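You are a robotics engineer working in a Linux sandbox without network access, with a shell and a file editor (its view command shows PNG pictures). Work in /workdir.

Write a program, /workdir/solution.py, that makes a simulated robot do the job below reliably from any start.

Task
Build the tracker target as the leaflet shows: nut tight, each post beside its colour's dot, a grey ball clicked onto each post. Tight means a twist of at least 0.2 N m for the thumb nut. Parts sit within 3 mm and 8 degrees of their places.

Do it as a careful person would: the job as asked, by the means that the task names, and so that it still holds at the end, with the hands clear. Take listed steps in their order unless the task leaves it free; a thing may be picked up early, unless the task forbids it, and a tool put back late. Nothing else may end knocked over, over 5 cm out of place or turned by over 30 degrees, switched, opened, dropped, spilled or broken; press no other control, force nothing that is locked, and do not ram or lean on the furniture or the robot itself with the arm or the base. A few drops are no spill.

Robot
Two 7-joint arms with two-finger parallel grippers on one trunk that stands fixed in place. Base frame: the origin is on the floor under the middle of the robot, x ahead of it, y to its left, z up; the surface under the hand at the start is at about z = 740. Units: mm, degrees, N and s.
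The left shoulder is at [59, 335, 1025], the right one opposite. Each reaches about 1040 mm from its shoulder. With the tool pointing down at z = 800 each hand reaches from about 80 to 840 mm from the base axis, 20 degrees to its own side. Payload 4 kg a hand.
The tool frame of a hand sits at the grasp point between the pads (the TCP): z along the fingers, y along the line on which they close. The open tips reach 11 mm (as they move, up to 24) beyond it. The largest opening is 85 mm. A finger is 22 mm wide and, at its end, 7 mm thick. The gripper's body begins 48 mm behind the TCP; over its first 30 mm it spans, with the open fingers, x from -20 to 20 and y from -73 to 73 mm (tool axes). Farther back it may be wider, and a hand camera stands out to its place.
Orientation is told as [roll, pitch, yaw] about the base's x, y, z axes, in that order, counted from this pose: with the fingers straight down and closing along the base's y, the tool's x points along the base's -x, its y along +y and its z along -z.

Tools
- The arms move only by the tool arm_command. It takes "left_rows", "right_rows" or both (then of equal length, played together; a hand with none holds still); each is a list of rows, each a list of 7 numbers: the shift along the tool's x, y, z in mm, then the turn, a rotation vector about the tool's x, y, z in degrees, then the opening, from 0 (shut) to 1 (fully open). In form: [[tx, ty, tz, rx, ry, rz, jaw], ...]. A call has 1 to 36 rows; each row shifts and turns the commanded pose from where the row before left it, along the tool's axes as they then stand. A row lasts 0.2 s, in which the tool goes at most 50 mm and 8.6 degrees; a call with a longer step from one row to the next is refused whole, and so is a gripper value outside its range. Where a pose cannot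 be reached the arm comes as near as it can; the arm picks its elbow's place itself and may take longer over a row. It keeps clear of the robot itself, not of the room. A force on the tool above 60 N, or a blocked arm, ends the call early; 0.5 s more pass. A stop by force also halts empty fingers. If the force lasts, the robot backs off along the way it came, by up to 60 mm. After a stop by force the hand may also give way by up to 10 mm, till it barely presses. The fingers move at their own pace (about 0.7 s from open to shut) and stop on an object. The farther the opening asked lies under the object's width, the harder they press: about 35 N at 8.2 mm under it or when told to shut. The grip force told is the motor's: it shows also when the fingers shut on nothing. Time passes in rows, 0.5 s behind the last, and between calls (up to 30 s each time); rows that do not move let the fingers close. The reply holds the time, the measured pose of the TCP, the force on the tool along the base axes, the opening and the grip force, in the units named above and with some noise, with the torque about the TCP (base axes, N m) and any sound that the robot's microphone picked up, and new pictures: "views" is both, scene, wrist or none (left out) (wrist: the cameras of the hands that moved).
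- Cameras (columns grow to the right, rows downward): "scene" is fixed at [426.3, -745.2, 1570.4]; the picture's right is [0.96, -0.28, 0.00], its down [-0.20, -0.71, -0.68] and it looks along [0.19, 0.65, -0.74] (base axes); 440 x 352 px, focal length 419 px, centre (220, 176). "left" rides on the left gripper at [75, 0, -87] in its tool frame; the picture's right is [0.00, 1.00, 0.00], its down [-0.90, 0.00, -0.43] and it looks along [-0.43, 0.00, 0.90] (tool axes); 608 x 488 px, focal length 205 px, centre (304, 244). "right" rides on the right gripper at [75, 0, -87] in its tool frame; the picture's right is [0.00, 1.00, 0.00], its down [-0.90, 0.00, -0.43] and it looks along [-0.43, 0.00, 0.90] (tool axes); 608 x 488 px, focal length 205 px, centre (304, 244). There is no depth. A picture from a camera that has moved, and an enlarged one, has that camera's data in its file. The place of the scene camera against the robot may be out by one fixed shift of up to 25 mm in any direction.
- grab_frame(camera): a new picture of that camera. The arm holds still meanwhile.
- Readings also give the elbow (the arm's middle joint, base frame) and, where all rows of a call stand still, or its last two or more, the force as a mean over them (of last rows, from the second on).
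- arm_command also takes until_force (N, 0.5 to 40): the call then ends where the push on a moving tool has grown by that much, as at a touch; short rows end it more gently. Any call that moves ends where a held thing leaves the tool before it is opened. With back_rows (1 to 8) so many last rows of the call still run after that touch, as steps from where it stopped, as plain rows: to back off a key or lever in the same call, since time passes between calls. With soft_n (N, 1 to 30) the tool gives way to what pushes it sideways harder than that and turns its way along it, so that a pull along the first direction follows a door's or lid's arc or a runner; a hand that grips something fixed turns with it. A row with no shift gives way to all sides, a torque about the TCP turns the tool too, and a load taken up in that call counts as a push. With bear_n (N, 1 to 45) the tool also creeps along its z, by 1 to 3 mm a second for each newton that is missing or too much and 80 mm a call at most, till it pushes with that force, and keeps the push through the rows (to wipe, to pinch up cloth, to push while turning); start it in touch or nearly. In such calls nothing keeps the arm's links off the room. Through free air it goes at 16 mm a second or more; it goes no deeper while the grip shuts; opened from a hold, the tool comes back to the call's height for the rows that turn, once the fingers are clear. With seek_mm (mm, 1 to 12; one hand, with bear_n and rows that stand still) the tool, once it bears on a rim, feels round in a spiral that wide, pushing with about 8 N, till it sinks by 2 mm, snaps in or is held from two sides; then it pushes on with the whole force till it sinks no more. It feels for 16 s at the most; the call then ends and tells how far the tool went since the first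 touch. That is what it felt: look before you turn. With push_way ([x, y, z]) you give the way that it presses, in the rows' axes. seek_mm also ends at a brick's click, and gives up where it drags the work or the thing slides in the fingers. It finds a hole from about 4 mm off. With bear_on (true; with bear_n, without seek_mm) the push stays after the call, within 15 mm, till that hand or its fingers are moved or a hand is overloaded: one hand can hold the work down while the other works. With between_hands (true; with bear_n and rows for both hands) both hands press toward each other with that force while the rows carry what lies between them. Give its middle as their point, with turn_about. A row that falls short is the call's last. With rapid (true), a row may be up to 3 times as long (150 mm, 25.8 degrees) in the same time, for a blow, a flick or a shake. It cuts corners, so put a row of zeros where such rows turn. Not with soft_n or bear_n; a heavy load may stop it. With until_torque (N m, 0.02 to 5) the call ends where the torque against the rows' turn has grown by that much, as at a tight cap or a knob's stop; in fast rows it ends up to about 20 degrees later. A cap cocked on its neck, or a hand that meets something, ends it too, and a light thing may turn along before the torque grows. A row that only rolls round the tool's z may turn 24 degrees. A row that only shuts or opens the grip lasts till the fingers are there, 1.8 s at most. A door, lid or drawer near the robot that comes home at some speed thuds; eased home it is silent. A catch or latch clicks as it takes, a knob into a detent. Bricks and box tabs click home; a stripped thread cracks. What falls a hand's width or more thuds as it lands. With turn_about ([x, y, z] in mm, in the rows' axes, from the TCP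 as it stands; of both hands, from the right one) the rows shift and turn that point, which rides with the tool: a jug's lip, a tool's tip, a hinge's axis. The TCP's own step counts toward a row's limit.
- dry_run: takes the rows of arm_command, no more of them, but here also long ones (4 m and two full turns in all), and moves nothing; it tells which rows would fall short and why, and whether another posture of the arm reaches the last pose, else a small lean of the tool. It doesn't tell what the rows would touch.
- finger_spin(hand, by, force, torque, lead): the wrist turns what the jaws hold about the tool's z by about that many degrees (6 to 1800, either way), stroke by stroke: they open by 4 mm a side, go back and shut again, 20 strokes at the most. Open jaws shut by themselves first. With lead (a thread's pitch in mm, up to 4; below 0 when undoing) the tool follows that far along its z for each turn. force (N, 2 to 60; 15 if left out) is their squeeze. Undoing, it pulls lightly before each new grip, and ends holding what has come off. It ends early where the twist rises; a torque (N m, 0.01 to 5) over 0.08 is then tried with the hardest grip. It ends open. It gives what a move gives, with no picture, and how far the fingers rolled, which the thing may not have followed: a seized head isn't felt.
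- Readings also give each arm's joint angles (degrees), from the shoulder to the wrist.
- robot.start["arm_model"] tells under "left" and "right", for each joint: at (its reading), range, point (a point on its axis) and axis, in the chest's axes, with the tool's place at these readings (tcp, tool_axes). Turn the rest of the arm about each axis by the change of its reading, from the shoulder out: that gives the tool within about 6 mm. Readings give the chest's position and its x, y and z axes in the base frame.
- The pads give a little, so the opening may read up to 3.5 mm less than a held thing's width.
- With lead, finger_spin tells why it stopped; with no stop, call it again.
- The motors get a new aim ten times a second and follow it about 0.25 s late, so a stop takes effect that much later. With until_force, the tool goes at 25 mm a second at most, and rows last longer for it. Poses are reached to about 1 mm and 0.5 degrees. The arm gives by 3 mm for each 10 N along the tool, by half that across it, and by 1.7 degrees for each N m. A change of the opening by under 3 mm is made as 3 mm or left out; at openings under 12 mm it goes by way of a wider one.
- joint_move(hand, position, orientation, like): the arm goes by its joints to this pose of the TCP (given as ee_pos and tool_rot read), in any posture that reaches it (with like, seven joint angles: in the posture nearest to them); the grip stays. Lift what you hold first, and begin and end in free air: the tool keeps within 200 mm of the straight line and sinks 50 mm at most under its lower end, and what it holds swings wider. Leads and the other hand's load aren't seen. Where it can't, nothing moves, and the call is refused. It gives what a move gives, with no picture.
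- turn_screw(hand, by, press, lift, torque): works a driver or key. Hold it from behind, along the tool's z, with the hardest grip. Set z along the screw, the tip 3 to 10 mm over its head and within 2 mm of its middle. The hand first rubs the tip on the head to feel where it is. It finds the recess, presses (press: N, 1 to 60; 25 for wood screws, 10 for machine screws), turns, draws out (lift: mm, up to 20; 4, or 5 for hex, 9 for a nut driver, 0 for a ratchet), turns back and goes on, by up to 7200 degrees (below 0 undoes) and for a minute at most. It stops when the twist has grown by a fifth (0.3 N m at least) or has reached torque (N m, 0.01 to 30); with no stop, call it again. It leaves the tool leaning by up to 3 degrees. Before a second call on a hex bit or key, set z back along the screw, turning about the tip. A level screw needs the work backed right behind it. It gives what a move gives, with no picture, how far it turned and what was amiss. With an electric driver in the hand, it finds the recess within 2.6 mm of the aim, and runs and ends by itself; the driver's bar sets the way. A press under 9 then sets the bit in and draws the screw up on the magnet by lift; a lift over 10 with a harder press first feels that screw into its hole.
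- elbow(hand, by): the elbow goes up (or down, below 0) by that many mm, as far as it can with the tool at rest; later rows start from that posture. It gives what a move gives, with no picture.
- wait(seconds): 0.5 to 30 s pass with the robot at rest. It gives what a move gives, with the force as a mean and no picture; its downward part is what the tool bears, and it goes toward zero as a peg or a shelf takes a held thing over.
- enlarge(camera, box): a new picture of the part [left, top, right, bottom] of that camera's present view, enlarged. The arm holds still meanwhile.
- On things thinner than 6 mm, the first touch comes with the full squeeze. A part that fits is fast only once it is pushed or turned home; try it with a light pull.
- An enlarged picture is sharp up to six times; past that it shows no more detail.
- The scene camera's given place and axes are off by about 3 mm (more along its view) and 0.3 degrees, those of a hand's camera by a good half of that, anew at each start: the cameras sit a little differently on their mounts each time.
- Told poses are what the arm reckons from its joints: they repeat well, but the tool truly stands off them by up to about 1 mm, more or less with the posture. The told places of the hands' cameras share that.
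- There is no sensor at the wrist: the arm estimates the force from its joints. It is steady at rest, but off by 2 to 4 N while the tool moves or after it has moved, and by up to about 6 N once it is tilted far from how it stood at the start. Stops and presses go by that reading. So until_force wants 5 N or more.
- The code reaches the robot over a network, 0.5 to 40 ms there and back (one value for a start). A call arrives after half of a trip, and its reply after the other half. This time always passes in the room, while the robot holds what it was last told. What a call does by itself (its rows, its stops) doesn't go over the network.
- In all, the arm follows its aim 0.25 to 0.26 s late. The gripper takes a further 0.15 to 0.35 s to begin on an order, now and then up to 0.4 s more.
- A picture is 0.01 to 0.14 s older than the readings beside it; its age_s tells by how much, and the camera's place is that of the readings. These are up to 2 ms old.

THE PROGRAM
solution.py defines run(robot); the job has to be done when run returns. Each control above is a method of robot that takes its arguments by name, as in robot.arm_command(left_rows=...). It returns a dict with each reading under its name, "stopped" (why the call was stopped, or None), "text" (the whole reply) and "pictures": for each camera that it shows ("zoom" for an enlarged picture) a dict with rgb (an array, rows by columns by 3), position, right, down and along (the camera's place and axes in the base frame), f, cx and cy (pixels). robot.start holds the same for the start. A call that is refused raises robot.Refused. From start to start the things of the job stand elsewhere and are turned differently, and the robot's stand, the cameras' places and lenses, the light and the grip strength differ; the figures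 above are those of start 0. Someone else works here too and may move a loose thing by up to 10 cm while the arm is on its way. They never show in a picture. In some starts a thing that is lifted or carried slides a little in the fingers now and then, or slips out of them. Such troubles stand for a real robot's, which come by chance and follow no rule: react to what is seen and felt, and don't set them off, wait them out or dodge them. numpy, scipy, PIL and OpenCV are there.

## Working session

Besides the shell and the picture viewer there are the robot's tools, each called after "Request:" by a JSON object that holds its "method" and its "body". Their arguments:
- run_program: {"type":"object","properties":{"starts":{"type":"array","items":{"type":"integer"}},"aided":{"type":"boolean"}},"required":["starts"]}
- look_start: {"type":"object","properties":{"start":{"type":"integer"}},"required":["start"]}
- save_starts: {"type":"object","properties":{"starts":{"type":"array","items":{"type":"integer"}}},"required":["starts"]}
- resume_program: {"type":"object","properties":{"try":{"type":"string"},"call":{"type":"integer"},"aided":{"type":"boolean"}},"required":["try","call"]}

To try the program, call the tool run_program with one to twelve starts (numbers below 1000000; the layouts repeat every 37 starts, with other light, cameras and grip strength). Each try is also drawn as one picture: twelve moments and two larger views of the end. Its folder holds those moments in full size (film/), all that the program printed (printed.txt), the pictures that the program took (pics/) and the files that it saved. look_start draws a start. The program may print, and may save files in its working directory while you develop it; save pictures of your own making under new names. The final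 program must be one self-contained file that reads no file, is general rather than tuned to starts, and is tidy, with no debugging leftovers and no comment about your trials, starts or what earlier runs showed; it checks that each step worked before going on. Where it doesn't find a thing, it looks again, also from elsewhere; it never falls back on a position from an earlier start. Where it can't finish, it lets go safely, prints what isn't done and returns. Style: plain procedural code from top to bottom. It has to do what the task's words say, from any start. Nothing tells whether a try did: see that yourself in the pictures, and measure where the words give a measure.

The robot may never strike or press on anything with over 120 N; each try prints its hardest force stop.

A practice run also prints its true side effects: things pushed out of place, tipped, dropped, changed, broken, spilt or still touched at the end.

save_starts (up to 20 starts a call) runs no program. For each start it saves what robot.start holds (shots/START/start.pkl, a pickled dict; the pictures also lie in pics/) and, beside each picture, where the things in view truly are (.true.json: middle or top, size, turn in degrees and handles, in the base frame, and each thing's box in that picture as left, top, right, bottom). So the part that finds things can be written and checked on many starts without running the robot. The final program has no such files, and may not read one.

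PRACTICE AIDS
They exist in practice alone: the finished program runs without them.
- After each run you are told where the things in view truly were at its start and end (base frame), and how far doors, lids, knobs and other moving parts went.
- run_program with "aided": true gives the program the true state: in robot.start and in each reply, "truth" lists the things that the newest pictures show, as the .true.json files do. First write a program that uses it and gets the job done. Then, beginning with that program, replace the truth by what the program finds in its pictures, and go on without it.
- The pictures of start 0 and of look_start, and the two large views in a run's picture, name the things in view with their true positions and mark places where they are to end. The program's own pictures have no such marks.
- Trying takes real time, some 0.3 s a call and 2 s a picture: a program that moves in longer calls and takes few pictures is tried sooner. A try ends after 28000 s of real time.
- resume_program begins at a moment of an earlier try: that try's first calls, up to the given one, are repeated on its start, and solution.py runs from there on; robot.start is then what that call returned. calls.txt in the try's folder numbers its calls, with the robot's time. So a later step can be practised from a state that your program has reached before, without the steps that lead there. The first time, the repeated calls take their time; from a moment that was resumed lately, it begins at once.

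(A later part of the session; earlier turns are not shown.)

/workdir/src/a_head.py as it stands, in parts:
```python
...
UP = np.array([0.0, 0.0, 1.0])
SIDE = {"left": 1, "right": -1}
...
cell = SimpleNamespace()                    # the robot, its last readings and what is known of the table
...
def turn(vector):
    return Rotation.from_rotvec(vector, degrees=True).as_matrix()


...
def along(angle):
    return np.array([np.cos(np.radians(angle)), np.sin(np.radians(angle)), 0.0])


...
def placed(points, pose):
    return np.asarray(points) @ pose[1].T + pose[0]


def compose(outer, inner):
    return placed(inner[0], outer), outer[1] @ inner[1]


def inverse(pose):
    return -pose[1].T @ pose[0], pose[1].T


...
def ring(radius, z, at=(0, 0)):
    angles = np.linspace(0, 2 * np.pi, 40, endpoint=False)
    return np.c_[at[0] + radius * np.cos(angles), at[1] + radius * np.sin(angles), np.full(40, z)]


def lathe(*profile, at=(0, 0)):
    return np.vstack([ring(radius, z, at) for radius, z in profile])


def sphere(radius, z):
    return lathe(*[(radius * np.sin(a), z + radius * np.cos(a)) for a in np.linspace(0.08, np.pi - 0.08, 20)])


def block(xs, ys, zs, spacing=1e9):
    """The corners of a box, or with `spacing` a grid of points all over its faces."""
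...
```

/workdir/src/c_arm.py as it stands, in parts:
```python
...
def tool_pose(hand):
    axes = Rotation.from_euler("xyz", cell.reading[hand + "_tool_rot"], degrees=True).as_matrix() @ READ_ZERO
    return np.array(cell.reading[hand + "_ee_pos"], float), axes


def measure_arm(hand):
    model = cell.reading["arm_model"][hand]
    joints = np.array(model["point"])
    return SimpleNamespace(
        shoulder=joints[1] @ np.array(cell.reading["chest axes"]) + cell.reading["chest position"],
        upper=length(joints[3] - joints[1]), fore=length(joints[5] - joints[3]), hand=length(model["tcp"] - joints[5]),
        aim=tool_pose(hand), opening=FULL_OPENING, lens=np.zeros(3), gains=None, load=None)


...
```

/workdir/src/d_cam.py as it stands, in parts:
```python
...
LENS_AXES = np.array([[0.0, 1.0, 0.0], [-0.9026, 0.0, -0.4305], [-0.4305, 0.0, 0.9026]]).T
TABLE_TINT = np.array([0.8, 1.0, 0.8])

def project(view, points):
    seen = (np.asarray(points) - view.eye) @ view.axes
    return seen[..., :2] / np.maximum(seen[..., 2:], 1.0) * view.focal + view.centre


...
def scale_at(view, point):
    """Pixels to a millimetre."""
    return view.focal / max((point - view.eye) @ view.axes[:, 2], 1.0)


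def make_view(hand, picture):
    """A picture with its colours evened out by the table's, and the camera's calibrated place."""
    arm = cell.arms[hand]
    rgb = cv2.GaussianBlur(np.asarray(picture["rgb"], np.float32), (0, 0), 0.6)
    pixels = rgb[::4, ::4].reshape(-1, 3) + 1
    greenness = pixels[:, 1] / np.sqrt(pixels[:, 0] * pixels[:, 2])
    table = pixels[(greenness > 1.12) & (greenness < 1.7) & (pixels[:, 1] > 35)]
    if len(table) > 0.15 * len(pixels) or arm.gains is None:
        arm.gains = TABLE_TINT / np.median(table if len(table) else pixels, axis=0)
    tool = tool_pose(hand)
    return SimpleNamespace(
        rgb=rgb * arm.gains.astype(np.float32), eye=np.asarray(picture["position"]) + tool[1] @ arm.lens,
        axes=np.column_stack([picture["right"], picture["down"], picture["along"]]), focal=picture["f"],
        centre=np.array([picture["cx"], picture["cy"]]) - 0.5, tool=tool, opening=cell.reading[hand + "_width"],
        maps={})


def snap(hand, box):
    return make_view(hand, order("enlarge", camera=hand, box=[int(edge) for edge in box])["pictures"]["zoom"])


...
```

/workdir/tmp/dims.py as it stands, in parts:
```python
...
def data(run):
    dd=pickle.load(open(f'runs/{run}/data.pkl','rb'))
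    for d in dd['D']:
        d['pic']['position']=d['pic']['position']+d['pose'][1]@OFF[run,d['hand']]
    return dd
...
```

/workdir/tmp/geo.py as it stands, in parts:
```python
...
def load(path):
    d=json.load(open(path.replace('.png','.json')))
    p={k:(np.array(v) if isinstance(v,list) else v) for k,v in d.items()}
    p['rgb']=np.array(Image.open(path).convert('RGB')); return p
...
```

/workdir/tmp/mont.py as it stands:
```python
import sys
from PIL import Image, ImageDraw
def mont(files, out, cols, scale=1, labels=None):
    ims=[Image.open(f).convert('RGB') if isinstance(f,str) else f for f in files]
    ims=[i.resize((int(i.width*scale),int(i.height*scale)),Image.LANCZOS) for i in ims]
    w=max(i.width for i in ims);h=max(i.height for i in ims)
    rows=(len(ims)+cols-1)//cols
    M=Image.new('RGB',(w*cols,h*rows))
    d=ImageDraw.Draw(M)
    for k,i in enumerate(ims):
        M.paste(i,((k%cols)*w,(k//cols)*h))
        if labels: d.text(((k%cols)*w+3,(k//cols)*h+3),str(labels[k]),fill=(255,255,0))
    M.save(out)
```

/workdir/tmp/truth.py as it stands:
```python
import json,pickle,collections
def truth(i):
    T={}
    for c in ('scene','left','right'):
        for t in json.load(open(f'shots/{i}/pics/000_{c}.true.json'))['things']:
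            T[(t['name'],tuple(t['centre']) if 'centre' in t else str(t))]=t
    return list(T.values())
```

View /workdir/tmp/a.png

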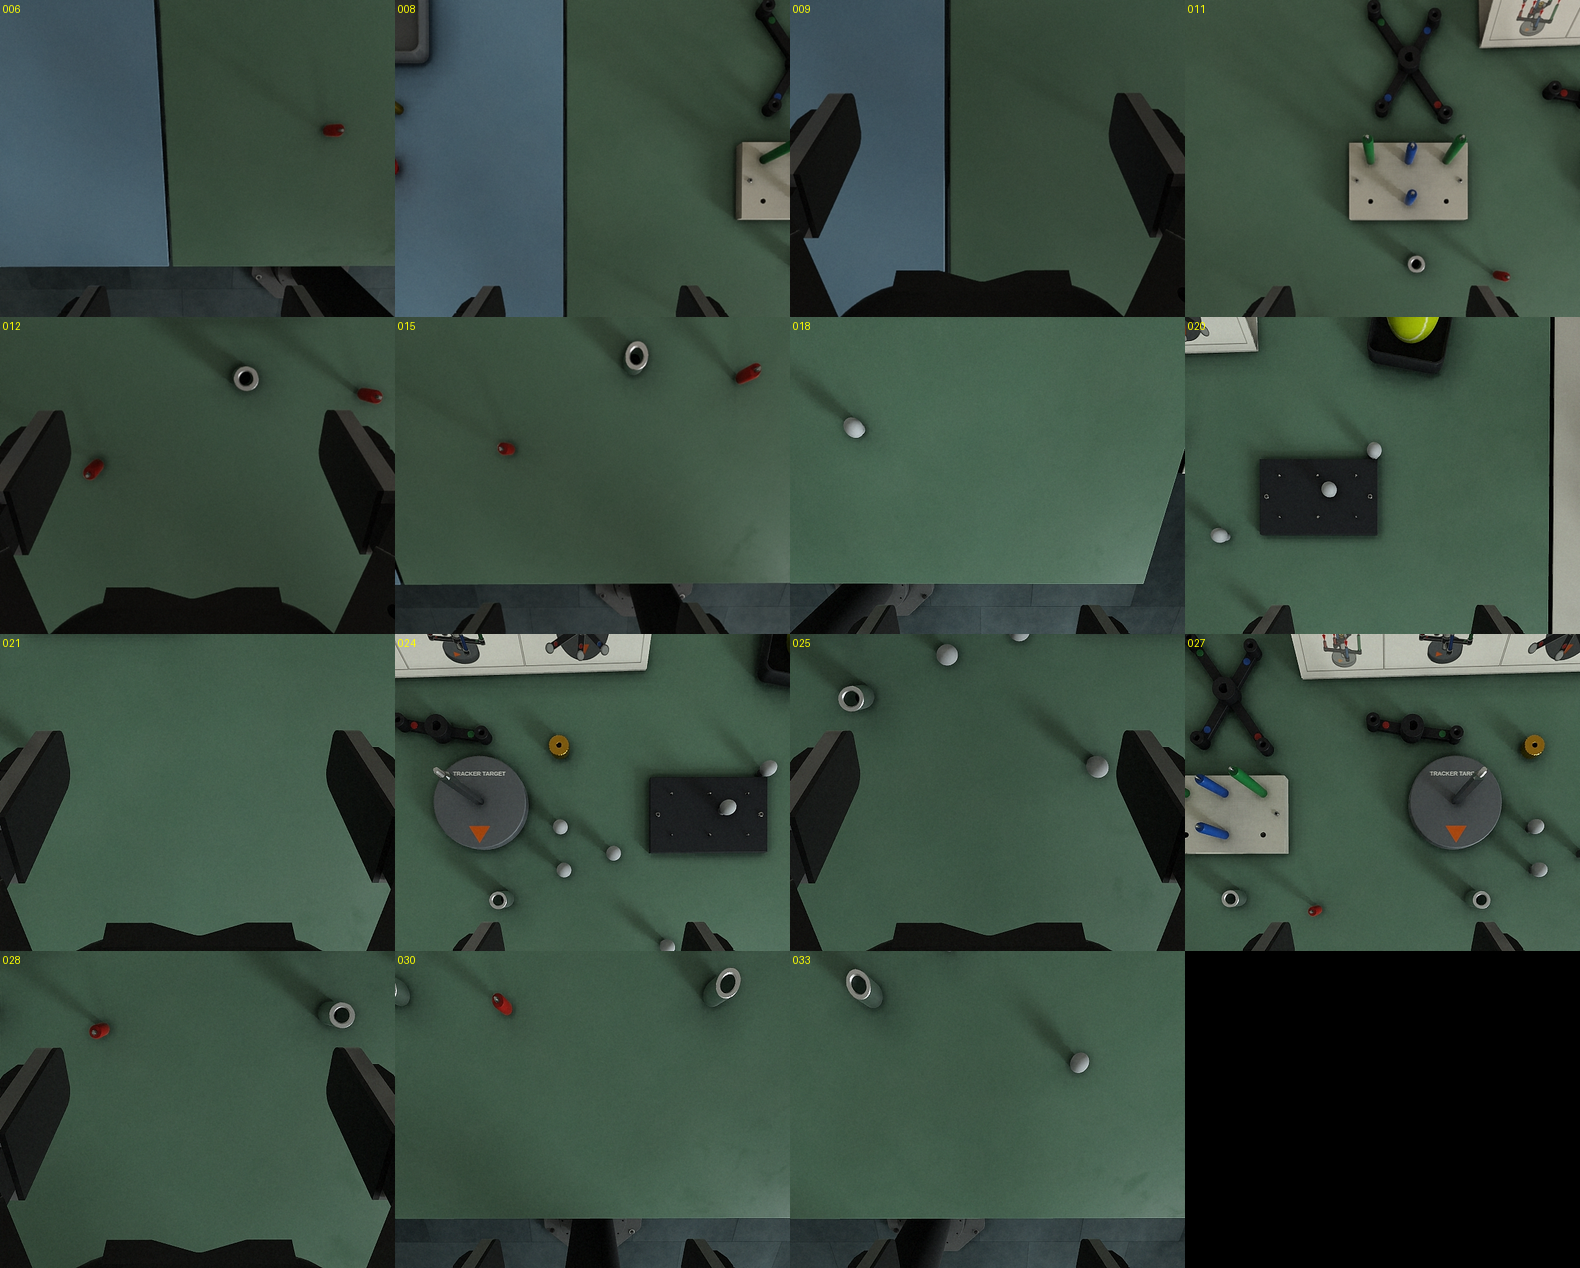

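```bash
cd /workdir; cat > tmp/off.py <<'E'
import sys,glob,pickle,os; sys.path.insert(0,'/workdir/tmp')
from PIL import Image
from mont import mont
from truth import truth
for f in sorted(glob.glob('/workdir/src/[a-y]_*.py')): exec(compile(open(f).read(),f,'exec'),globals())
def log(*a): print(*[np.round(v,2).tolist() if isinstance(v,(np.ndarray,float,np.floating)) else v for v in a])
def load_views(run,ids=None,lens=None):
    V=pickle.load(open(f'/workdir/runs/{run}/views.pkl','rb'))
    F=sorted(glob.glob(f'/workdir/runs/{run}/pics/*_zoom.png'))
    cell.arms={h:SimpleNamespace(lens=np.zeros(3),gains=None,load=None,opening=85.) for h in SIDE}
    out=[]
    for d,f in zip(V,F):
        if ids is not None and d['id'] not in ids: continue
        cell.reading=d['reading']; cell.arms[d['hand']].lens=d['lens'] if lens is None else lens[d['hand']]
        raw=np.array(Image.open(f).convert('RGB'))
        v=make_view(d['hand'],dict(d['pic'],rgb=raw)); v.id=d['id']; v.hand=d['hand']; v.raw=raw; v.file=f
        out.append(v)
    return out
def shown(v,gamma=.7): return (255*np.clip(v.rgb/2.6,0,1)**gamma).astype(np.uint8).copy()
def draw(im,v,pts,col=(255,0,255)):
    u=cv2.convexHull(np.clip(project(v,pts),-5000,5000).astype(np.float32)); cv2.polylines(im,[(u*16).astype(np.int32)],True,col,1,cv2.LINE_AA,4)
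E
python - <<'E'
exec(open('tmp/off.py').read())
import collections
S=collections.defaultdict(list)
for run in sorted(glob.glob('runs/010_*')):
    k=int(run.split('start')[1]); T=truth(k)
    V=load_views(os.path.basename(run))
    for v in V:
        for t in T:
            p=np.array(t['centre'],float); n=t['name']
            if n in('four-armed star','two-armed bar'): p=p+[11,0,8]
            if 'spacer' in n: p=p+[9,0,t['size'][2]/2]
            if 'nut' in n: p=p+[8,0,7.5]
            u=project(v,p)
            if (u>10).all() and (u<[598,430]).all() and v.focal<400:
                S[n].append(v.rgb[int(u[1]+.5),int(u[0]+.5)])
    print(k,[np.round(1/cell.arms[h].gains).tolist() for h in SIDE])
for n,c in S.items():
    c=np.array(c); s=c.sum(1,keepdims=True)
    print(n,len(c),'sum',np.percentile(s,[2,10,50,90,98]).round(2))
    for i in range(3): print('    ','rgb'[i],np.percentile((c/s)[:,i],[2,10,50,90,98]).round(2))
E
```

```text
0 [[75.0, 80.0, 80.0], [82.0, 92.0, 93.0]]
13 [[79.0, 82.0, 79.0], [73.0, 79.0, 78.0]]
16 [[122.0, 114.0, 112.0], [154.0, 138.0, 134.0]]
22 [[73.0, 79.0, 76.0], [79.0, 84.0, 80.0]]
24 [[117.0, 112.0, 111.0], [113.0, 109.0, 108.0]]
33 [[93.0, 90.0, 85.0], [93.0, 94.0, 91.0]]
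34 [[80.0, 83.0, 80.0], [99.0, 101.0, 99.0]]
36 [[102.0, 108.0, 110.0], [88.0, 90.0, 90.0]]
8 [[95.0, 90.0, 83.0], [108.0, 100.0, 92.0]]
9 [[105.0, 114.0, 123.0], [116.0, 116.0, 121.0]]
short post 41 sum [0.67 0.8  1.15 1.47 2.58]
     r [0.41 0.68 0.77 0.79 0.82]
     g [0.11 0.13 0.14 0.18 0.31]
     b [0.08 0.08 0.09 0.14 0.28]
long post 52 sum [0.84 0.91 1.24 1.8  2.22]
     r [0.16 0.17 0.19 0.22 0.23]
     g [0.51 0.52 0.55 0.58 0.59]
     b [0.23 0.24 0.25 0.27 0.27]
short spacer 20 sum [2.34 2.93 4.12 5.45 6.18]
     r [0.31 0.33 0.35 0.36 0.36]
     g [0.33 0.33 0.33 0.34 0.38]
     b [0.3  0.31 0.31 0.32 0.33]
four-armed star 20 sum [0.37 0.6  0.88 1.04 1.35]
     r [0.32 0.32 0.36 0.37 0.38]
     g [0.32 0.32 0.33 0.38 0.38]
     b [0.29 0.3  0.31 0.32 0.33]
medium post 48 sum [0.99 1.07 1.65 2.1  2.82]
     r [0.12 0.13 0.16 0.19 0.22]
     g [0.28 0.28 0.29 0.29 0.3 ]
     b [0.48 0.52 0.55 0.59 0.6 ]
marker ball 107 sum [2.93 3.36 4.14 4.97 5.8 ]
     r [0.34 0.34 0.34 0.35 0.35]
     g [0.33 0.33 0.33 0.34 0.34]
     b [0.31 0.32 0.32 0.33 0.33]
long spacer 25 sum [1.1  2.1  4.07 5.78 6.69]
     r [0.31 0.33 0.35 0.36 0.36]
     g [0.33 0.33 0.33 0.37 0.38]
     b [0.3  0.3  0.31 0.32 0.33]
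two-armed bar 22 sum [0.57 0.58 0.77 1.04 1.13]
     r [0.33 0.33 0.35 0.36 0.37]
     g [0.32 0.32 0.33 0.38 0.38]
     b [0.29 0.29 0.32 0.32 0.33]
thumb nut 26 sum [1.17 1.52 2.17 2.82 3.06]
     r [0.54 0.55 0.57 0.59 0.6 ]
     g [0.36 0.36 0.37 0.38 0.39]
     b [0.04 0.04 0.05 0.08 0.08]
```

```bash
cd /workdir; python - <<'E'
exec(open('tmp/off.py').read())
ims=[];lab=[]
for run in sorted(glob.glob('runs/010_*'))[1:]:
    V=load_views(os.path.basename(run),ids=[9,20,23])
    for v in V[:1]+V[2:]:
        ims.append(Image.fromarray(shown(v))); lab.append(run[-7:])
mont(ims[:16],'tmp/a.png',4,0.7,lab)
E
```

```text
(no output)
```

View /workdir/tmp/a.png

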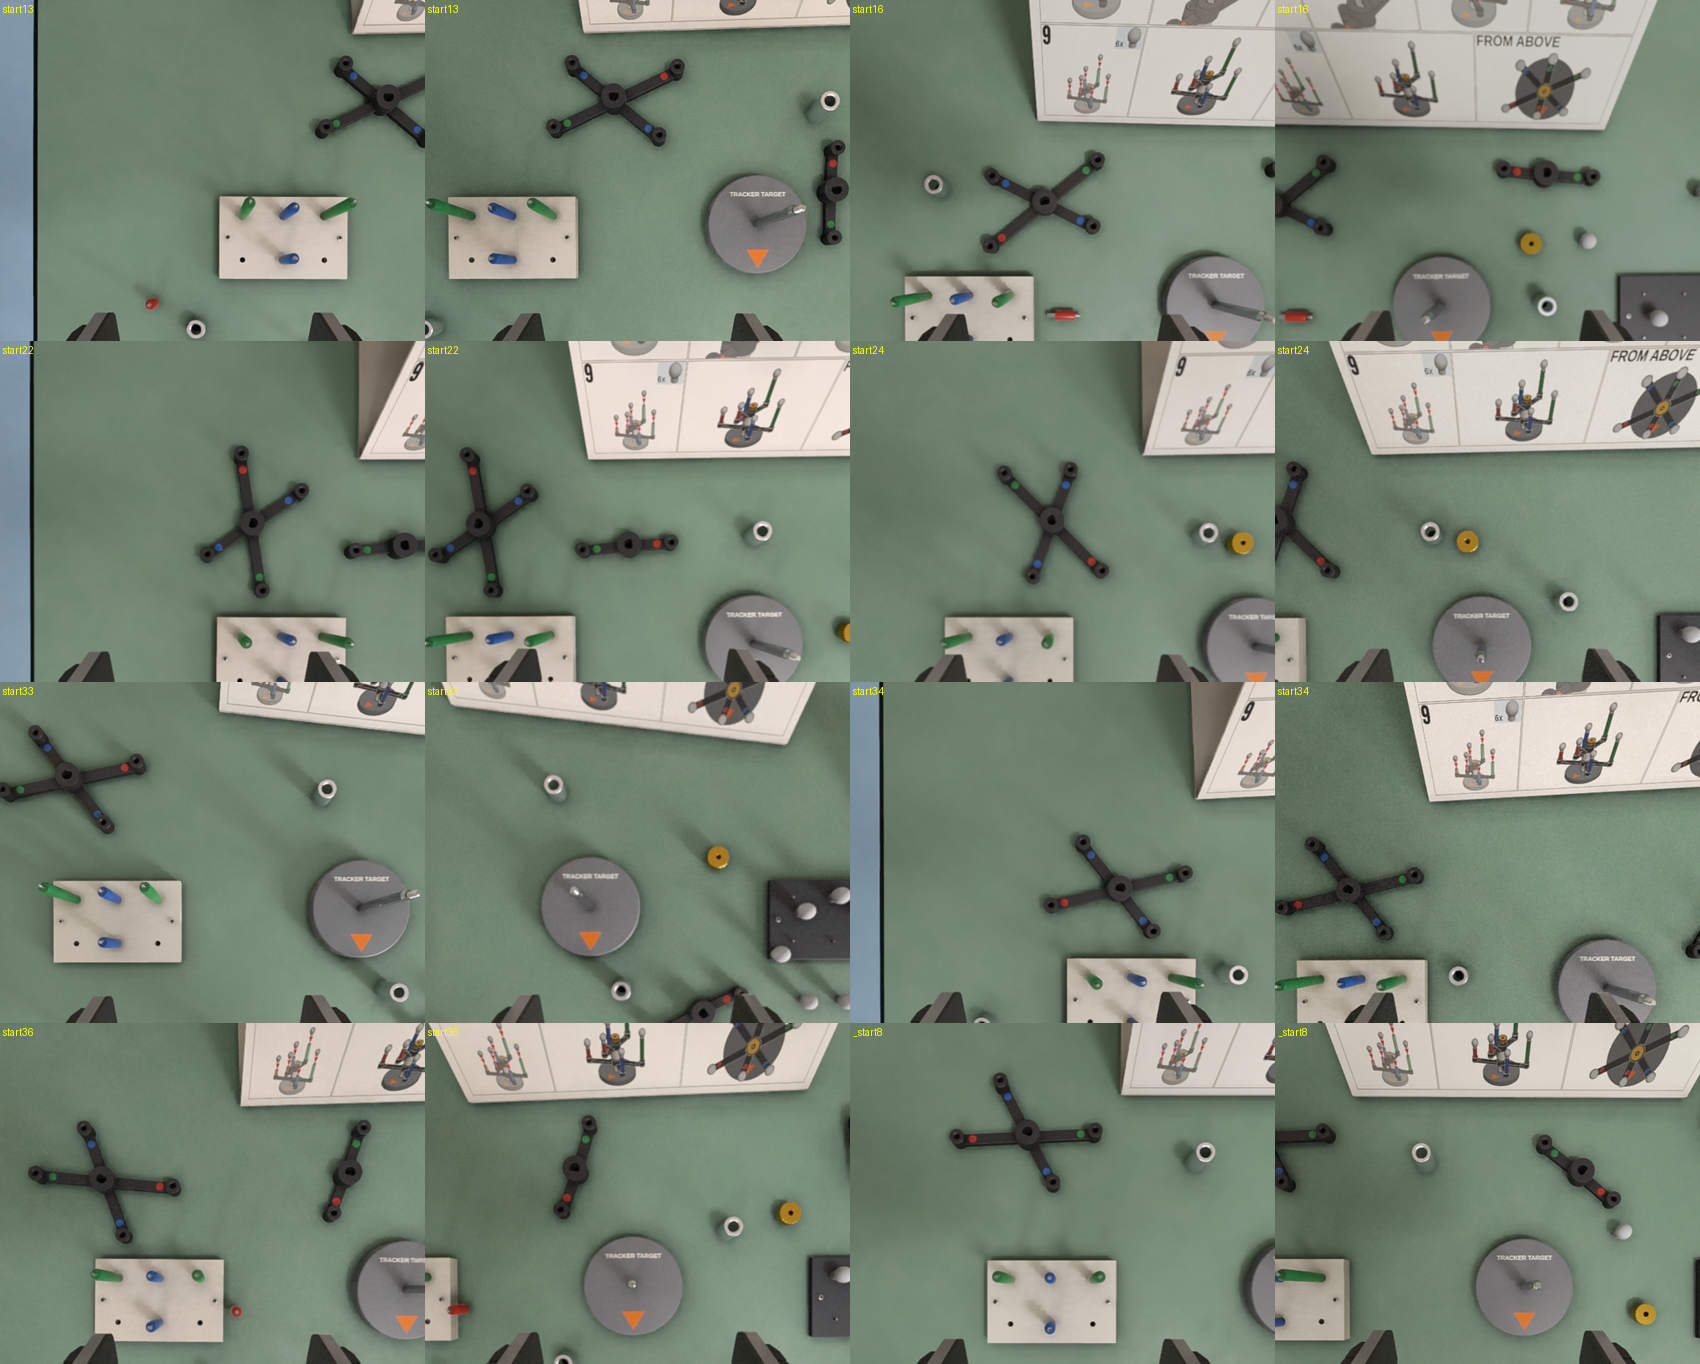

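```bash
cd /workdir; python - <<'E'
import pickle,numpy as np
for run in ('008_start2','008_start9','008_start4','009_start9'):
    try: dd=pickle.load(open(f'runs/{run}/data.pkl','rb'))
    except Exception as e: print(run,e); continue
    print(run,dd.keys(),dd['D'][0].keys())
    print([(i,d['hand'][0],d['tag']) for i,d in enumerate(dd['D'])])
print(pickle.load(open('tmp/cal.pkl','rb')))
E
python - <<'E'
exec(open('/workdir/tmp/off.py').read())
V=load_views('010_start9',ids=[7])+load_views('010_start16',ids=[18])
mont([Image.fromarray(shown(v,.5)) for v in V],'/workdir/tmp/a.png',2,1.4)
E
```

```text
008_start2 dict_keys(['D', 'T']) dict_keys(['tag', 'hand', 'pic', 'pose', 'width'])
[(0, 'l', 'fingers'), (1, 'r', 'fingers'), (2, 'l', 'arrow'), (3, 'l', 'arrow'), (4, 'l', 'arrow'), (5, 'l', 'arrow'), (6, 'l', 'arrow'), (7, 'l', 'arrow'), (8, 'l', 'arrow'), (9, 'l', 'stem'), (10, 'l', 'stemtop'), (11, 'l', 'stemtop'), (12, 'l', 'stemtop'), (13, 'l', 'short spacer'), (14, 'l', 'short post'), (15, 'l', 'short post'), (16, 'l', 'rack'), (17, 'r', 'arrow'), (18, 'r', 'arrow'), (19, 'r', 'arrow'), (20, 'r', 'arrow'), (21, 'r', 'arrow'), (22, 'r', 'arrow'), (23, 'r', 'arrow'), (24, 'r', 'long spacer'), (25, 'r', 'two-armed bar'), (26, 'r', 'thumb nut'), (27, 'r', 'marker ball'), (28, 'r', 'marker ball'), (29, 'r', 'marker ball'), (30, 'r', 'marker ball'), (31, 'r', 'marker ball')]
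008_start9 dict_keys(['D', 'T']) dict_keys(['tag', 'hand', 'pic', 'pose', 'width'])
[(0, 'l', 'fingers'), (1, 'r', 'fingers'), (2, 'l', 'arrow'), (3, 'l', 'arrow'), (4, 'l', 'arrow'), (5, 'l', 'arrow'), (6, 'l', 'arrow'), (7, 'l', 'arrow'), (8, 'l', 'arrow'), (9, 'l', 'stem'), (10, 'l', 'stemtop'), (11, 'l', 'stemtop'), (12, 'l', 'stemtop'), (13, 'l', 'short spacer'), (14, 'l', 'short post'), (15, 'l', 'short post'), (16, 'l', 'rack'), (17, 'r', 'arrow'), (18, 'r', 'arrow'), (19, 'r', 'arrow'), (20, 'r', 'arrow'), (21, 'r', 'arrow'), (22, 'r', 'arrow'), (23, 'r', 'arrow'), (24, 'r', 'long spacer'), (25, 'r', 'two-armed bar'), (26, 'r', 'thumb nut'), (27, 'r', 'marker ball'), (28, 'r', 'marker ball'), (29, 'r', 'marker ball'), (30, 'r', 'marker ball'), (31, 'r', 'marker ball')]
008_start4 [Errno 2] No such file or directory: 'runs/008_start4/data.pkl'
009_start9 dict_keys(['D', 'T']) dict_keys(['tag', 'hand', 'pic', 'pose', 'width'])
[(0, 'l', 'fingers'), (1, 'r', 'fingers'), (2, 'l', 'arrow'), (3, 'l', 'arrow'), (4, 'l', 'arrow'), (5, 'l', 'arrow'), (6, 'l', 'arrow'), (7, 'l', 'arrow'), (8, 'l', 'arrow'), (9, 'l', 'arrow'), (10, 'l', 'arrow'), (11, 'l', 'arrow'), (12, 'l', 'arrow'), (13, 'l', 'fingers'), (14, 'r', 'arrow'), (15, 'r', 'arrow'), (16, 'r', 'arrow'), (17, 'r', 'arrow'), (18, 'r', 'arrow'), (19, 'r', 'arrow'), (20, 'r', 'arrow'), (21, 'r', 'arrow'), (22, 'r', 'arrow'), (23, 'r', 'arrow'), (24, 'r', 'arrow'), (25, 'r', 'fingers')]
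{('009_start9', 'left'): array([ 0.92847021, -0.19776606,  0.00679102,  0.16439836, -0.17898713,
        0.15936835, -0.6776178 ]), ('009_start9', 'right'): array([ 0.37713471, -0.11583953,  0.45327306,  0.07738287, -0.07860793,
        0.05218634, -0.28880136]), ('009_start22', 'left'): array([-1.06616135,  1.26031147,  1.75614891,  0.03584067, -0.1721955 ,
       -0.13626308, -0.28000318]), ('009_start22', 'right'): array([ 0.77476584,  2.67943021, -3.10670579,  0.14596388, -0.24632892,
        0.02439382, -0.06950953]), ('009_start24', 'left'): array([ 0.72462446,  0.01962803,  1.01852246, -0.06817447, -0.15943588,
       -0.05509218, -0.25710002]), ('009_start24', 'right'): array([-2.51297549, -0.42152497, -0.09343689, -0.23413882,  0.20226413,
       -0.06296773, -0.12989839])}
```

View /workdir/tmp/a.png

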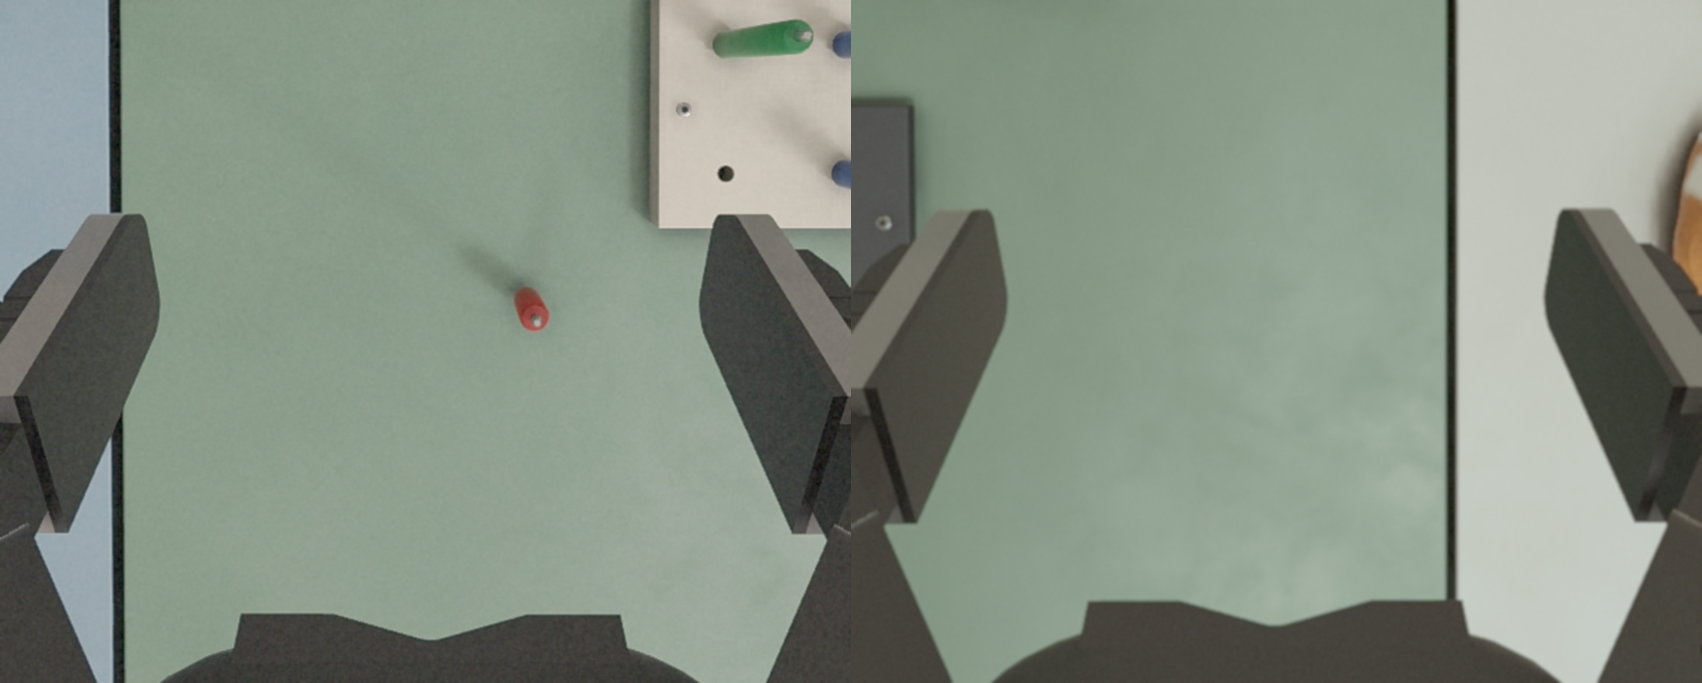

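```bash
cd /workdir; cat > src/b_parts.py <<'E'
# ---------------------------------------------------------------- shapes of things

def solid(points, colour=None):
    """A convex piece; with a colour, its outline is looked for in pictures."""
    return SimpleNamespace(points=points, colour=colour, flat=False)


def mark(points, colour):
    """A patch on an upper face."""
    return SimpleNamespace(points=points, colour=colour, flat=True)


def spacer_kind(name, height):
    shapes = [solid(lathe((11, 0), (11, height))), mark(ring(10.6, height), "light"), mark(ring(6.9, height), "dark")]
    return SimpleNamespace(name=name, family="spacer", colour="light", height=height, width=22, shapes=shapes)


def post_kind(colour, body):
    top = 10 + body
    shapes = [solid(lathe((6, 10), (6, top - 2), (5, top)), colour), solid(lathe((3, 0), (3, 10)), "any"),
              solid(lathe((2, top), (2, top + 6)), "any")]
    return SimpleNamespace(name=colour + " post", family="post", colour=colour, height=top + 6, width=12, shapes=shapes)


def frame_kind(name, sockets):
    """Sockets are (colour of the dot, bearing, radius); the flat of the hub's hole faces -x."""
    shapes, dots, seats = [solid(lathe((15, 0), (15, 16)), "dark")], [], []
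    for colour, angle, radius in sockets:
        seats.append((colour, radius * along(angle) + 16 * UP))
        dots.append((colour, (radius - 16) * along(angle) + 8.4 * UP))
        shapes += [solid(lathe((9, 0), (9, 16), at=seats[-1][1]), "dark"),
                   solid(block((0, radius), (-6, 6), (0, 8)) @ turn(angle * UP).T, "dark"),
                   mark(ring(4.5, 8.4, dots[-1][1]), colour)]
    return SimpleNamespace(name=name, family="frame", colour="dark", height=16, width=30, shapes=shapes,
                           dots=dict(dots), seats=seats)


SHORT_SPACER, LONG_SPACER = spacer_kind("short spacer", 20), spacer_kind("long spacer", 30)
POSTS = {colour: post_kind(colour, body) for colour, body in (("red", 25), ("blue", 45), ("green", 65))}
STAR = frame_kind("star", [("red", 115, 86), ("blue", -130, 62), ("blue", 50, 72), ("green", -65, 78)])
BAR = frame_kind("bar", [("red", 172.5, 52), ("green", -7.5, 58)])
NUT = SimpleNamespace(name="thumb nut", family="nut", colour="brass", height=15, width=26,
                      shapes=[solid(lathe((13, 3), (13, 15)), "brass"), solid(lathe((9, 0), (9, 3))),
                              mark(ring(3, 15), "dark")])
BALL = SimpleNamespace(name="ball", family="ball", colour="grey", height=24, width=19,
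                       shapes=[solid(sphere(9.5, 14.5), "grey"), solid(lathe((5.5, 0), (5.5, 7)), "grey")])
STOCK = [SHORT_SPACER, STAR, LONG_SPACER, BAR, NUT] + 2 * list(POSTS.values()) + 6 * [BALL]

BASE_TOP, STEM_TOP = 16.0, 109.0
ARROW = np.array([[-57.5, 0, BASE_TOP], [-35.8, 13.6, BASE_TOP], [-35.8, -13.6, BASE_TOP]])
BASE = [solid(lathe((60, 0), (60, BASE_TOP - 1)), "any"), mark(ARROW, "orange"),
        solid(lathe((6, BASE_TOP), (6, 92.5), (3, 97))), solid(lathe((3, 97), (3, STEM_TOP)))]
PLATE = np.array([100.0, 160.0])            # the size of the post rack and of the ball tray
RACK_TOP, RACK_HOLES, TRAY_TOP = 14.0, 4.0, 8.0


def finger_tip(opening):
    """How far the tips reach beyond the TCP."""
    return 24.3 - 0.96 * (57.15 - np.sqrt(57.15 ** 2 - (opening / 2 - 5) ** 2))


def gripper_boxes(opening):
    """The hand as boxes in its tool frame: first what rides on the fingers, then its body."""
    half, tip = opening / 2, finger_tip(opening)
    finger = [((-11, 11), (half, half + 7), (tip - 37, tip)), ((-11, 11), (half, half + 13), (tip - 40, tip - 6)),
              ((-19.5, 19.5), (half + 2, half + 14), (tip - 52, tip - 42)),
              ((-14, 14), (half + 7, half + 30), (tip - 60, tip - 40)), ((-14, 14), (20, max(half + 30, 66)), (-85, -48))]
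    body = [((-20, 20), (-45, 45), (-100, -48)), ((-38, 38), (-38, 38), (-160, -98)),
            ((-56, -31), (-20, 20), (-120, -83)), ((36, 98), (-22, 22), (-170, -83))]
    return finger + [(xs, (-ys[1], -ys[0]), zs) for xs, ys, zs in finger] + body


def pad_shapes(opening):
    """Both pads with their rounded tips, and the backing that hides their outer edges."""
    half, tip = opening / 2 + 0.3, finger_tip(opening)
    arc = ring(5, 0)[:, :2]
    face = np.vstack([arc + [-6, tip - 5], arc + [6, tip - 5], [[-11, tip - 37.3], [11, tip - 37.3]]])
    shapes = []
    for side in (1, -1):
        shapes.append(solid(np.vstack([np.insert(face, 1, side * y, 1) for y in (half, half + 7)]), "dark"))
        shapes.append(solid(block((-11, 11), (side * (half + 1), side * (half + 30)), (tip - 60, tip - 8))))
    return shapes


E
python - <<'E'
s=open('/workdir/src/d_cam.py').read()
a=s.index('def make_view'); b=s.index('def snap(')
s=s[:a]+'''def colour_maps(rgb):
    """For each colour a picture that is about 1 on things of that colour and about 0 around them."""
    r, g, b = cv2.split(rgb + 0.04)
    total = r + g + b
    greenness = (g - (r + b) / 2) / total
    neutral = np.clip(1 - greenness / 0.075, 0, 1) * np.clip(1.5 - abs(r - b) / total / 0.12, 0, 1)
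    return {"red": (r - 1.5 * g + 0.5 * b) / total / 0.55, "blue": (b - np.maximum(r, g)) / total / 0.22,
            "green": (greenness - 0.05) / 0.24 - 3 * np.maximum(r - b, 0) / total,
            "brass": (np.minimum(r, g) - b) / total / 0.28, "orange": (r - b) / total / 0.55,
            "grey": neutral * np.clip(total - 1.1, 0, 1), "light": np.minimum(r, b) - 0.65, "dark": -np.log(g),
            "any": cv2.merge([np.log(total), 10 * greenness, 3 * (r - b) / total]),
            "table": (greenness > 0.035) & (greenness < 0.14) & (abs(r - b) < 0.12 * total) & (total > 1)}


def make_view(hand, picture):
    """A picture with its colours evened out by the table's, and the camera's calibrated place."""
    arm = cell.arms[hand]
    rgb = cv2.GaussianBlur(np.asarray(picture["rgb"], np.float32), (0, 0), 0.8)
    pixels = rgb[::4, ::4].reshape(-1, 3) + 1
    greenness = pixels[:, 1] / np.sqrt(pixels[:, 0] * pixels[:, 2])
    table = pixels[(greenness > 1.15) & (greenness < 1.6) & (pixels[:, 1] > 35)]
    if len(table) > 0.1 * len(pixels) or arm.gains is None:
        arm.gains = TABLE_TINT / np.median(table if len(table) else pixels, axis=0)
    tool, opening = tool_pose(hand), cell.reading[hand + "_width"]
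    view = SimpleNamespace(
        rgb=rgb * arm.gains.astype(np.float32), eye=np.asarray(picture["position"]) + tool[1] @ arm.lens,
        axes=np.column_stack([picture["right"], picture["down"], picture["along"]]), focal=picture["f"],
        centre=np.array([picture["cx"], picture["cy"]]) - 0.5, tool=tool, opening=opening,
        hidden=np.zeros(rgb.shape[:2], np.uint8))
    view.maps = colour_maps(view.rgb)
    for box in gripper_boxes(opening)[:-1]:
        paint(view.hidden, view, placed(block(*box), tool), 1.5)
    if arm.load:
        for shape in arm.load.kind.shapes:
            paint(view.hidden, view, placed(shape.points, compose(tool, arm.hold)), 1)
    return view


def paint(mask, view, points, margin):
    """Marks in the mask what a convex piece covers, with a margin."""
    hull = np.rint(cv2.convexHull(np.clip(project(view, points), -9000, 9000).astype(np.float32))).astype(np.int32)
    cv2.fillConvexPoly(mask, hull, 1)
    cv2.polylines(mask, [hull], True, 1, int(np.clip(2 * margin * scale_at(view, np.mean(points, axis=0)), 1, 40)))


def is_shown(view, pixels, border=4):
    inside = np.clip(pixels, border, np.array(view.hidden.shape[::-1]) - 1 - border)
    return (inside == pixels).all(-1) & (view.hidden[inside[..., 1].astype(int), inside[..., 0].astype(int)] == 0)


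def in_tool(view):
    """The same view told in the tool's frame, with the hand and its load no longer blanked out."""
    eye, axes = compose(inverse(view.tool), (view.eye, view.axes))
    return SimpleNamespace(**{**vars(view), "eye": eye, "axes": axes, "hidden": np.zeros_like(view.hidden)})


'''+s[b:]
s=s.replace("np.array([0.8, 1.0, 0.8])","np.array([0.77, 1.0, 0.82])")
open('/workdir/src/d_cam.py','w').write(s.rstrip()+"\n\n\n")
E
cat > src/e_fit.py <<'E'
# ---------------------------------------------------------------- fitting shapes to pictures

def freedom(shifts=(), turns=()):
    """The ways in which a fit may move a thing, each as large as the error to be expected."""
    return np.array([[*shift, 0, 0, 0] for shift in shifts] + [[0, 0, 0, *spin] for spin in turns], float)


def on_floor(spread, spin=0):
    return freedom(spread * np.eye(3)[:2], [spin * UP] if spin else [])


def outline(view, points):
    """The corners of a convex piece's outline, in space and in the picture, and its sides' outward normals."""
    pixels = project(view, points).astype(np.float32)
    corners = cv2.convexHull(pixels, returnPoints=False)[:, 0]
    sides = np.roll(pixels[corners], -1, 0) - pixels[corners]
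    lengths = np.hypot(*sides.T) + 1e-6
    return points[corners], pixels[corners], sides[:, ::-1] * [1, -1] / lengths[:, None], lengths


def find_edges(view, shapes, pose, span):
    """Points on the shapes' outlines, their normals, and how far along these the picture's edge lies (or nan)."""
    scale = scale_at(view, pose[0])
    outlines = [outline(view, placed(shape.points, pose)) for shape in shapes]
    offsets = np.arange(-int(span * scale) - 4, int(span * scale) + 5)
    found = [(np.zeros((0, 3)), np.zeros((0, 2)), np.zeros(0))]
    for shape, (corners, _, normals, lengths) in zip(shapes, outlines):
        if not shape.colour or (shape.flat and (view.eye - corners[0]) @ pose[1][:, 2] < 0):
            continue
        count, ends = int(np.clip(lengths.sum() / 4, 10, 70)), np.cumsum(lengths)
        steps = (np.arange(count) + 0.5) * ends[-1] / count
        side = np.searchsorted(ends, steps)
        share = ((ends[side] - steps) / lengths[side])[:, None]
        points = share * corners[side] + (1 - share) * np.roll(corners, -1, 0)[side]
        pixels, normals = project(view, points), normals[side]
        keep = is_shown(view, pixels)
        for other, (_, polygon, outward, _) in zip(shapes, outlines):
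            if other is not shape and not other.flat and not shape.flat:
                keep &= (pixels @ outward.T - (polygon * outward).sum(1)).max(1) > 1.5
        if keep.any():
            across = (pixels[keep, None] + offsets[:, None] * normals[keep, None]).astype(np.float32)
            profiles = cv2.remap(view.maps[shape.colour], across, None, cv2.INTER_LINEAR, None, cv2.BORDER_REPLICATE)
            found.append((points[keep], normals[keep], steepest_fall(profiles, offsets, max(1.0, scale / 6))))
    return [np.concatenate(column) for column in zip(*found)]


def steepest_fall(profiles, offsets, blur):
    fall = -gaussian_filter1d(profiles, blur, axis=1, order=1, mode="nearest") * blur
    if fall.ndim == 3:
        fall = np.linalg.norm(fall, axis=2)
    best = (fall * np.exp(-(offsets / offsets[-1]) ** 2))[:, 1:-1].argmax(1) + 1
    before, peak, after = (fall[np.arange(len(fall)), best + step] for step in (-1, 0, 1))
    between = np.clip((before - after) / np.minimum(2 * (before - 2 * peak + after), -1e-6), -1, 1)
    return np.where(peak > 0.045, offsets[best] + between, np.nan)


def fit(views, shapes, pose, moves, span, pivot=None):
    """Moves the shapes from `pose` onto their edges, looked for `span` to both sides.

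    Gives the pose, the share of the visible outline that lies on an edge, and the number of points that do.
    """
    start, amounts = pose, np.zeros(len(moves))
    pivot = pose[0] if pivot is None else pivot
    for reach in (span, span / 2, span / 4, span / 6):
        slopes, gaps, slack = [], [], []
        for view in views:
            points, normals, gap = find_edges(view, shapes, pose, reach)
            flow = moves[:, None, :3] + np.cross(np.radians(moves[:, None, 3:]), points - pivot)
            slopes.append(100 * ((project(view, points + flow / 100) - project(view, points)) * normals).sum(2).T)
            gaps.append(gap)
            slack.append(np.full(len(gap), scale_at(view, pose[0])))
        slopes, gaps, slack = np.concatenate(slopes), np.concatenate(gaps), np.concatenate(slack)
        seen, step = np.isfinite(gaps), np.zeros(len(moves))
        for width in (reach, reach / 2, reach / 3, reach / 3):
            miss = (gaps - slopes @ step)[seen] / np.maximum(width * slack[seen], 0.8)
            weighted = slopes[seen].T / (1 + miss ** 2) ** 2 / 3
            step = np.linalg.solve(weighted @ slopes[seen] + np.eye(len(moves)), weighted @ gaps[seen] - amounts)
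        amounts += step
        shift, spin = np.split(amounts @ moves, 2)
        pose = pivot + shift + turn(spin) @ (start[0] - pivot), turn(spin) @ start[1]
    hits = int((abs(gaps - slopes @ step)[seen] < np.maximum(0.4 * slack[seen], 1.0)).sum())
    return SimpleNamespace(pose=pose, share=hits / (len(gaps) + 3), hits=hits)


def calibrate(hand, views):
    """Finds how the camera sits on its mount from where it sees the open pads."""
    views = [in_tool(view) for view in views]
    result = fit(views, pad_shapes(views[0].opening), (np.zeros(3), np.eye(3)), freedom(4 * np.eye(3)), 6)
    if result.share > 0.3:
        cell.arms[hand].lens = cell.arms[hand].lens - result.pose[0]
    return result


E
sed -i 's/gains=None, load=None)/gains=None, load=None, hold=None)/' src/c_arm.py
python - <<'E'
exec(open('/workdir/tmp/off.py').read())
cal=pickle.load(open('tmp/cal.pkl','rb')); ims=[]
import time
for run in sorted(glob.glob('runs/010_*')):
    V=load_views(os.path.basename(run)); k=run.split('start')[1]
    for h in SIDE:
        F=[v for v in V if v.focal>500 and v.hand==h]
        each=[]
        for f in F:
            cell.arms[h].lens=np.zeros(3); r=calibrate(h,[f]); each.append(-r.pose[0])
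        cell.arms[h].lens=np.zeros(3); t=time.time(); r=calibrate(h,F)
        c=cal.get(('009_start'+k,h))
        if c is not None: c=c[:3]+np.cross(np.radians(c[3:6]),[-80,0,95])-c[6]/100*np.array([-.43,0,.9])*-120
        log(k,h,cell.arms[h].lens,r.share,r.hits,np.ptp(each,axis=0),c if c is not None else '',time.time()-t)
        if k in('9','16'):
            v=in_tool(F[-1]); im=shown(v,.5)
            for s in pad_shapes(v.opening): draw(im,v,placed(s.points,r.pose))
            im[F[-1].hidden>0,2]+=30
            ims.append(Image.fromarray(im))
mont(ims,'tmp/a.png',2,1.3)
E
```

```text
0 left [0.42, 0.94, -3.58] 0.95 141 [0.01, 0.42, 0.25]  0.01
0 right [-1.37, 0.31, -0.4] 0.54 119 [1.05, 1.19, 0.74]  0.01
13 left [0.06, -0.66, -0.02] 0.95 142 [0.19, 0.02, 0.25]  0.01
13 right [0.99, 0.01, -1.96] 0.95 212 [0.36, 0.17, 0.5]  0.02
16 left [1.78, -0.55, -0.42] 0.91 136 [0.09, 0.13, 0.19]  0.01
16 right [1.22, 1.19, -1.92] 0.88 194 [0.49, 0.43, 0.42]  0.02
22 left [-0.21, 1.57, -0.06] 0.53 79 [0.07, 1.02, 0.25] [-1.21, 1.39, 1.21] 0.01
22 right [0.23, 3.19, -4.95] 0.88 195 [0.8, 0.1, 0.19] [0.4, 2.4, -3.53] 0.02
24 left [1.64, -0.59, -0.5] 0.54 80 [0.07, 1.03, 0.01] [0.59, 0.21, 0.52] 0.01
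24 right [-0.75, -0.67, -0.48] 0.79 174 [0.56, 0.51, 0.3] [-2.11, 0.05, 0.05] 0.02
33 left [4.45, 1.0, -4.15] 0.51 76 [0.1, 1.39, 0.24]  0.01
33 right [1.59, 0.2, -0.58] 0.7 155 [1.26, 0.25, 0.73]  0.02
34 left [0.11, 0.34, -0.77] 0.52 78 [0.09, 1.19, 0.28]  0.01
34 right [1.0, -0.99, -0.83] 0.63 140 [0.63, 1.2, 0.48]  0.01
36 left [-0.08, 0.2, -0.45] 0.87 130 [0.36, 0.36, 0.03]  0.01
36 right [0.24, -0.36, -0.84] 0.66 145 [0.33, 0.72, 0.36]  0.01
8 left [1.47, -0.86, 1.3] 0.63 92 [0.05, 0.65, 0.03]  0.01
8 right [1.58, 0.19, -4.11] 0.74 165 [0.64, 0.47, 0.51]  0.02
9 left [1.76, -1.02, -1.62] 0.73 109 [0.64, 0.67, 0.13] [0.98, -0.69, -0.97] 0.01
9 right [0.59, 0.76, -1.14] 0.75 166 [0.41, 0.7, 0.36] [0.4, -0.32, 0.03] 0.01
```

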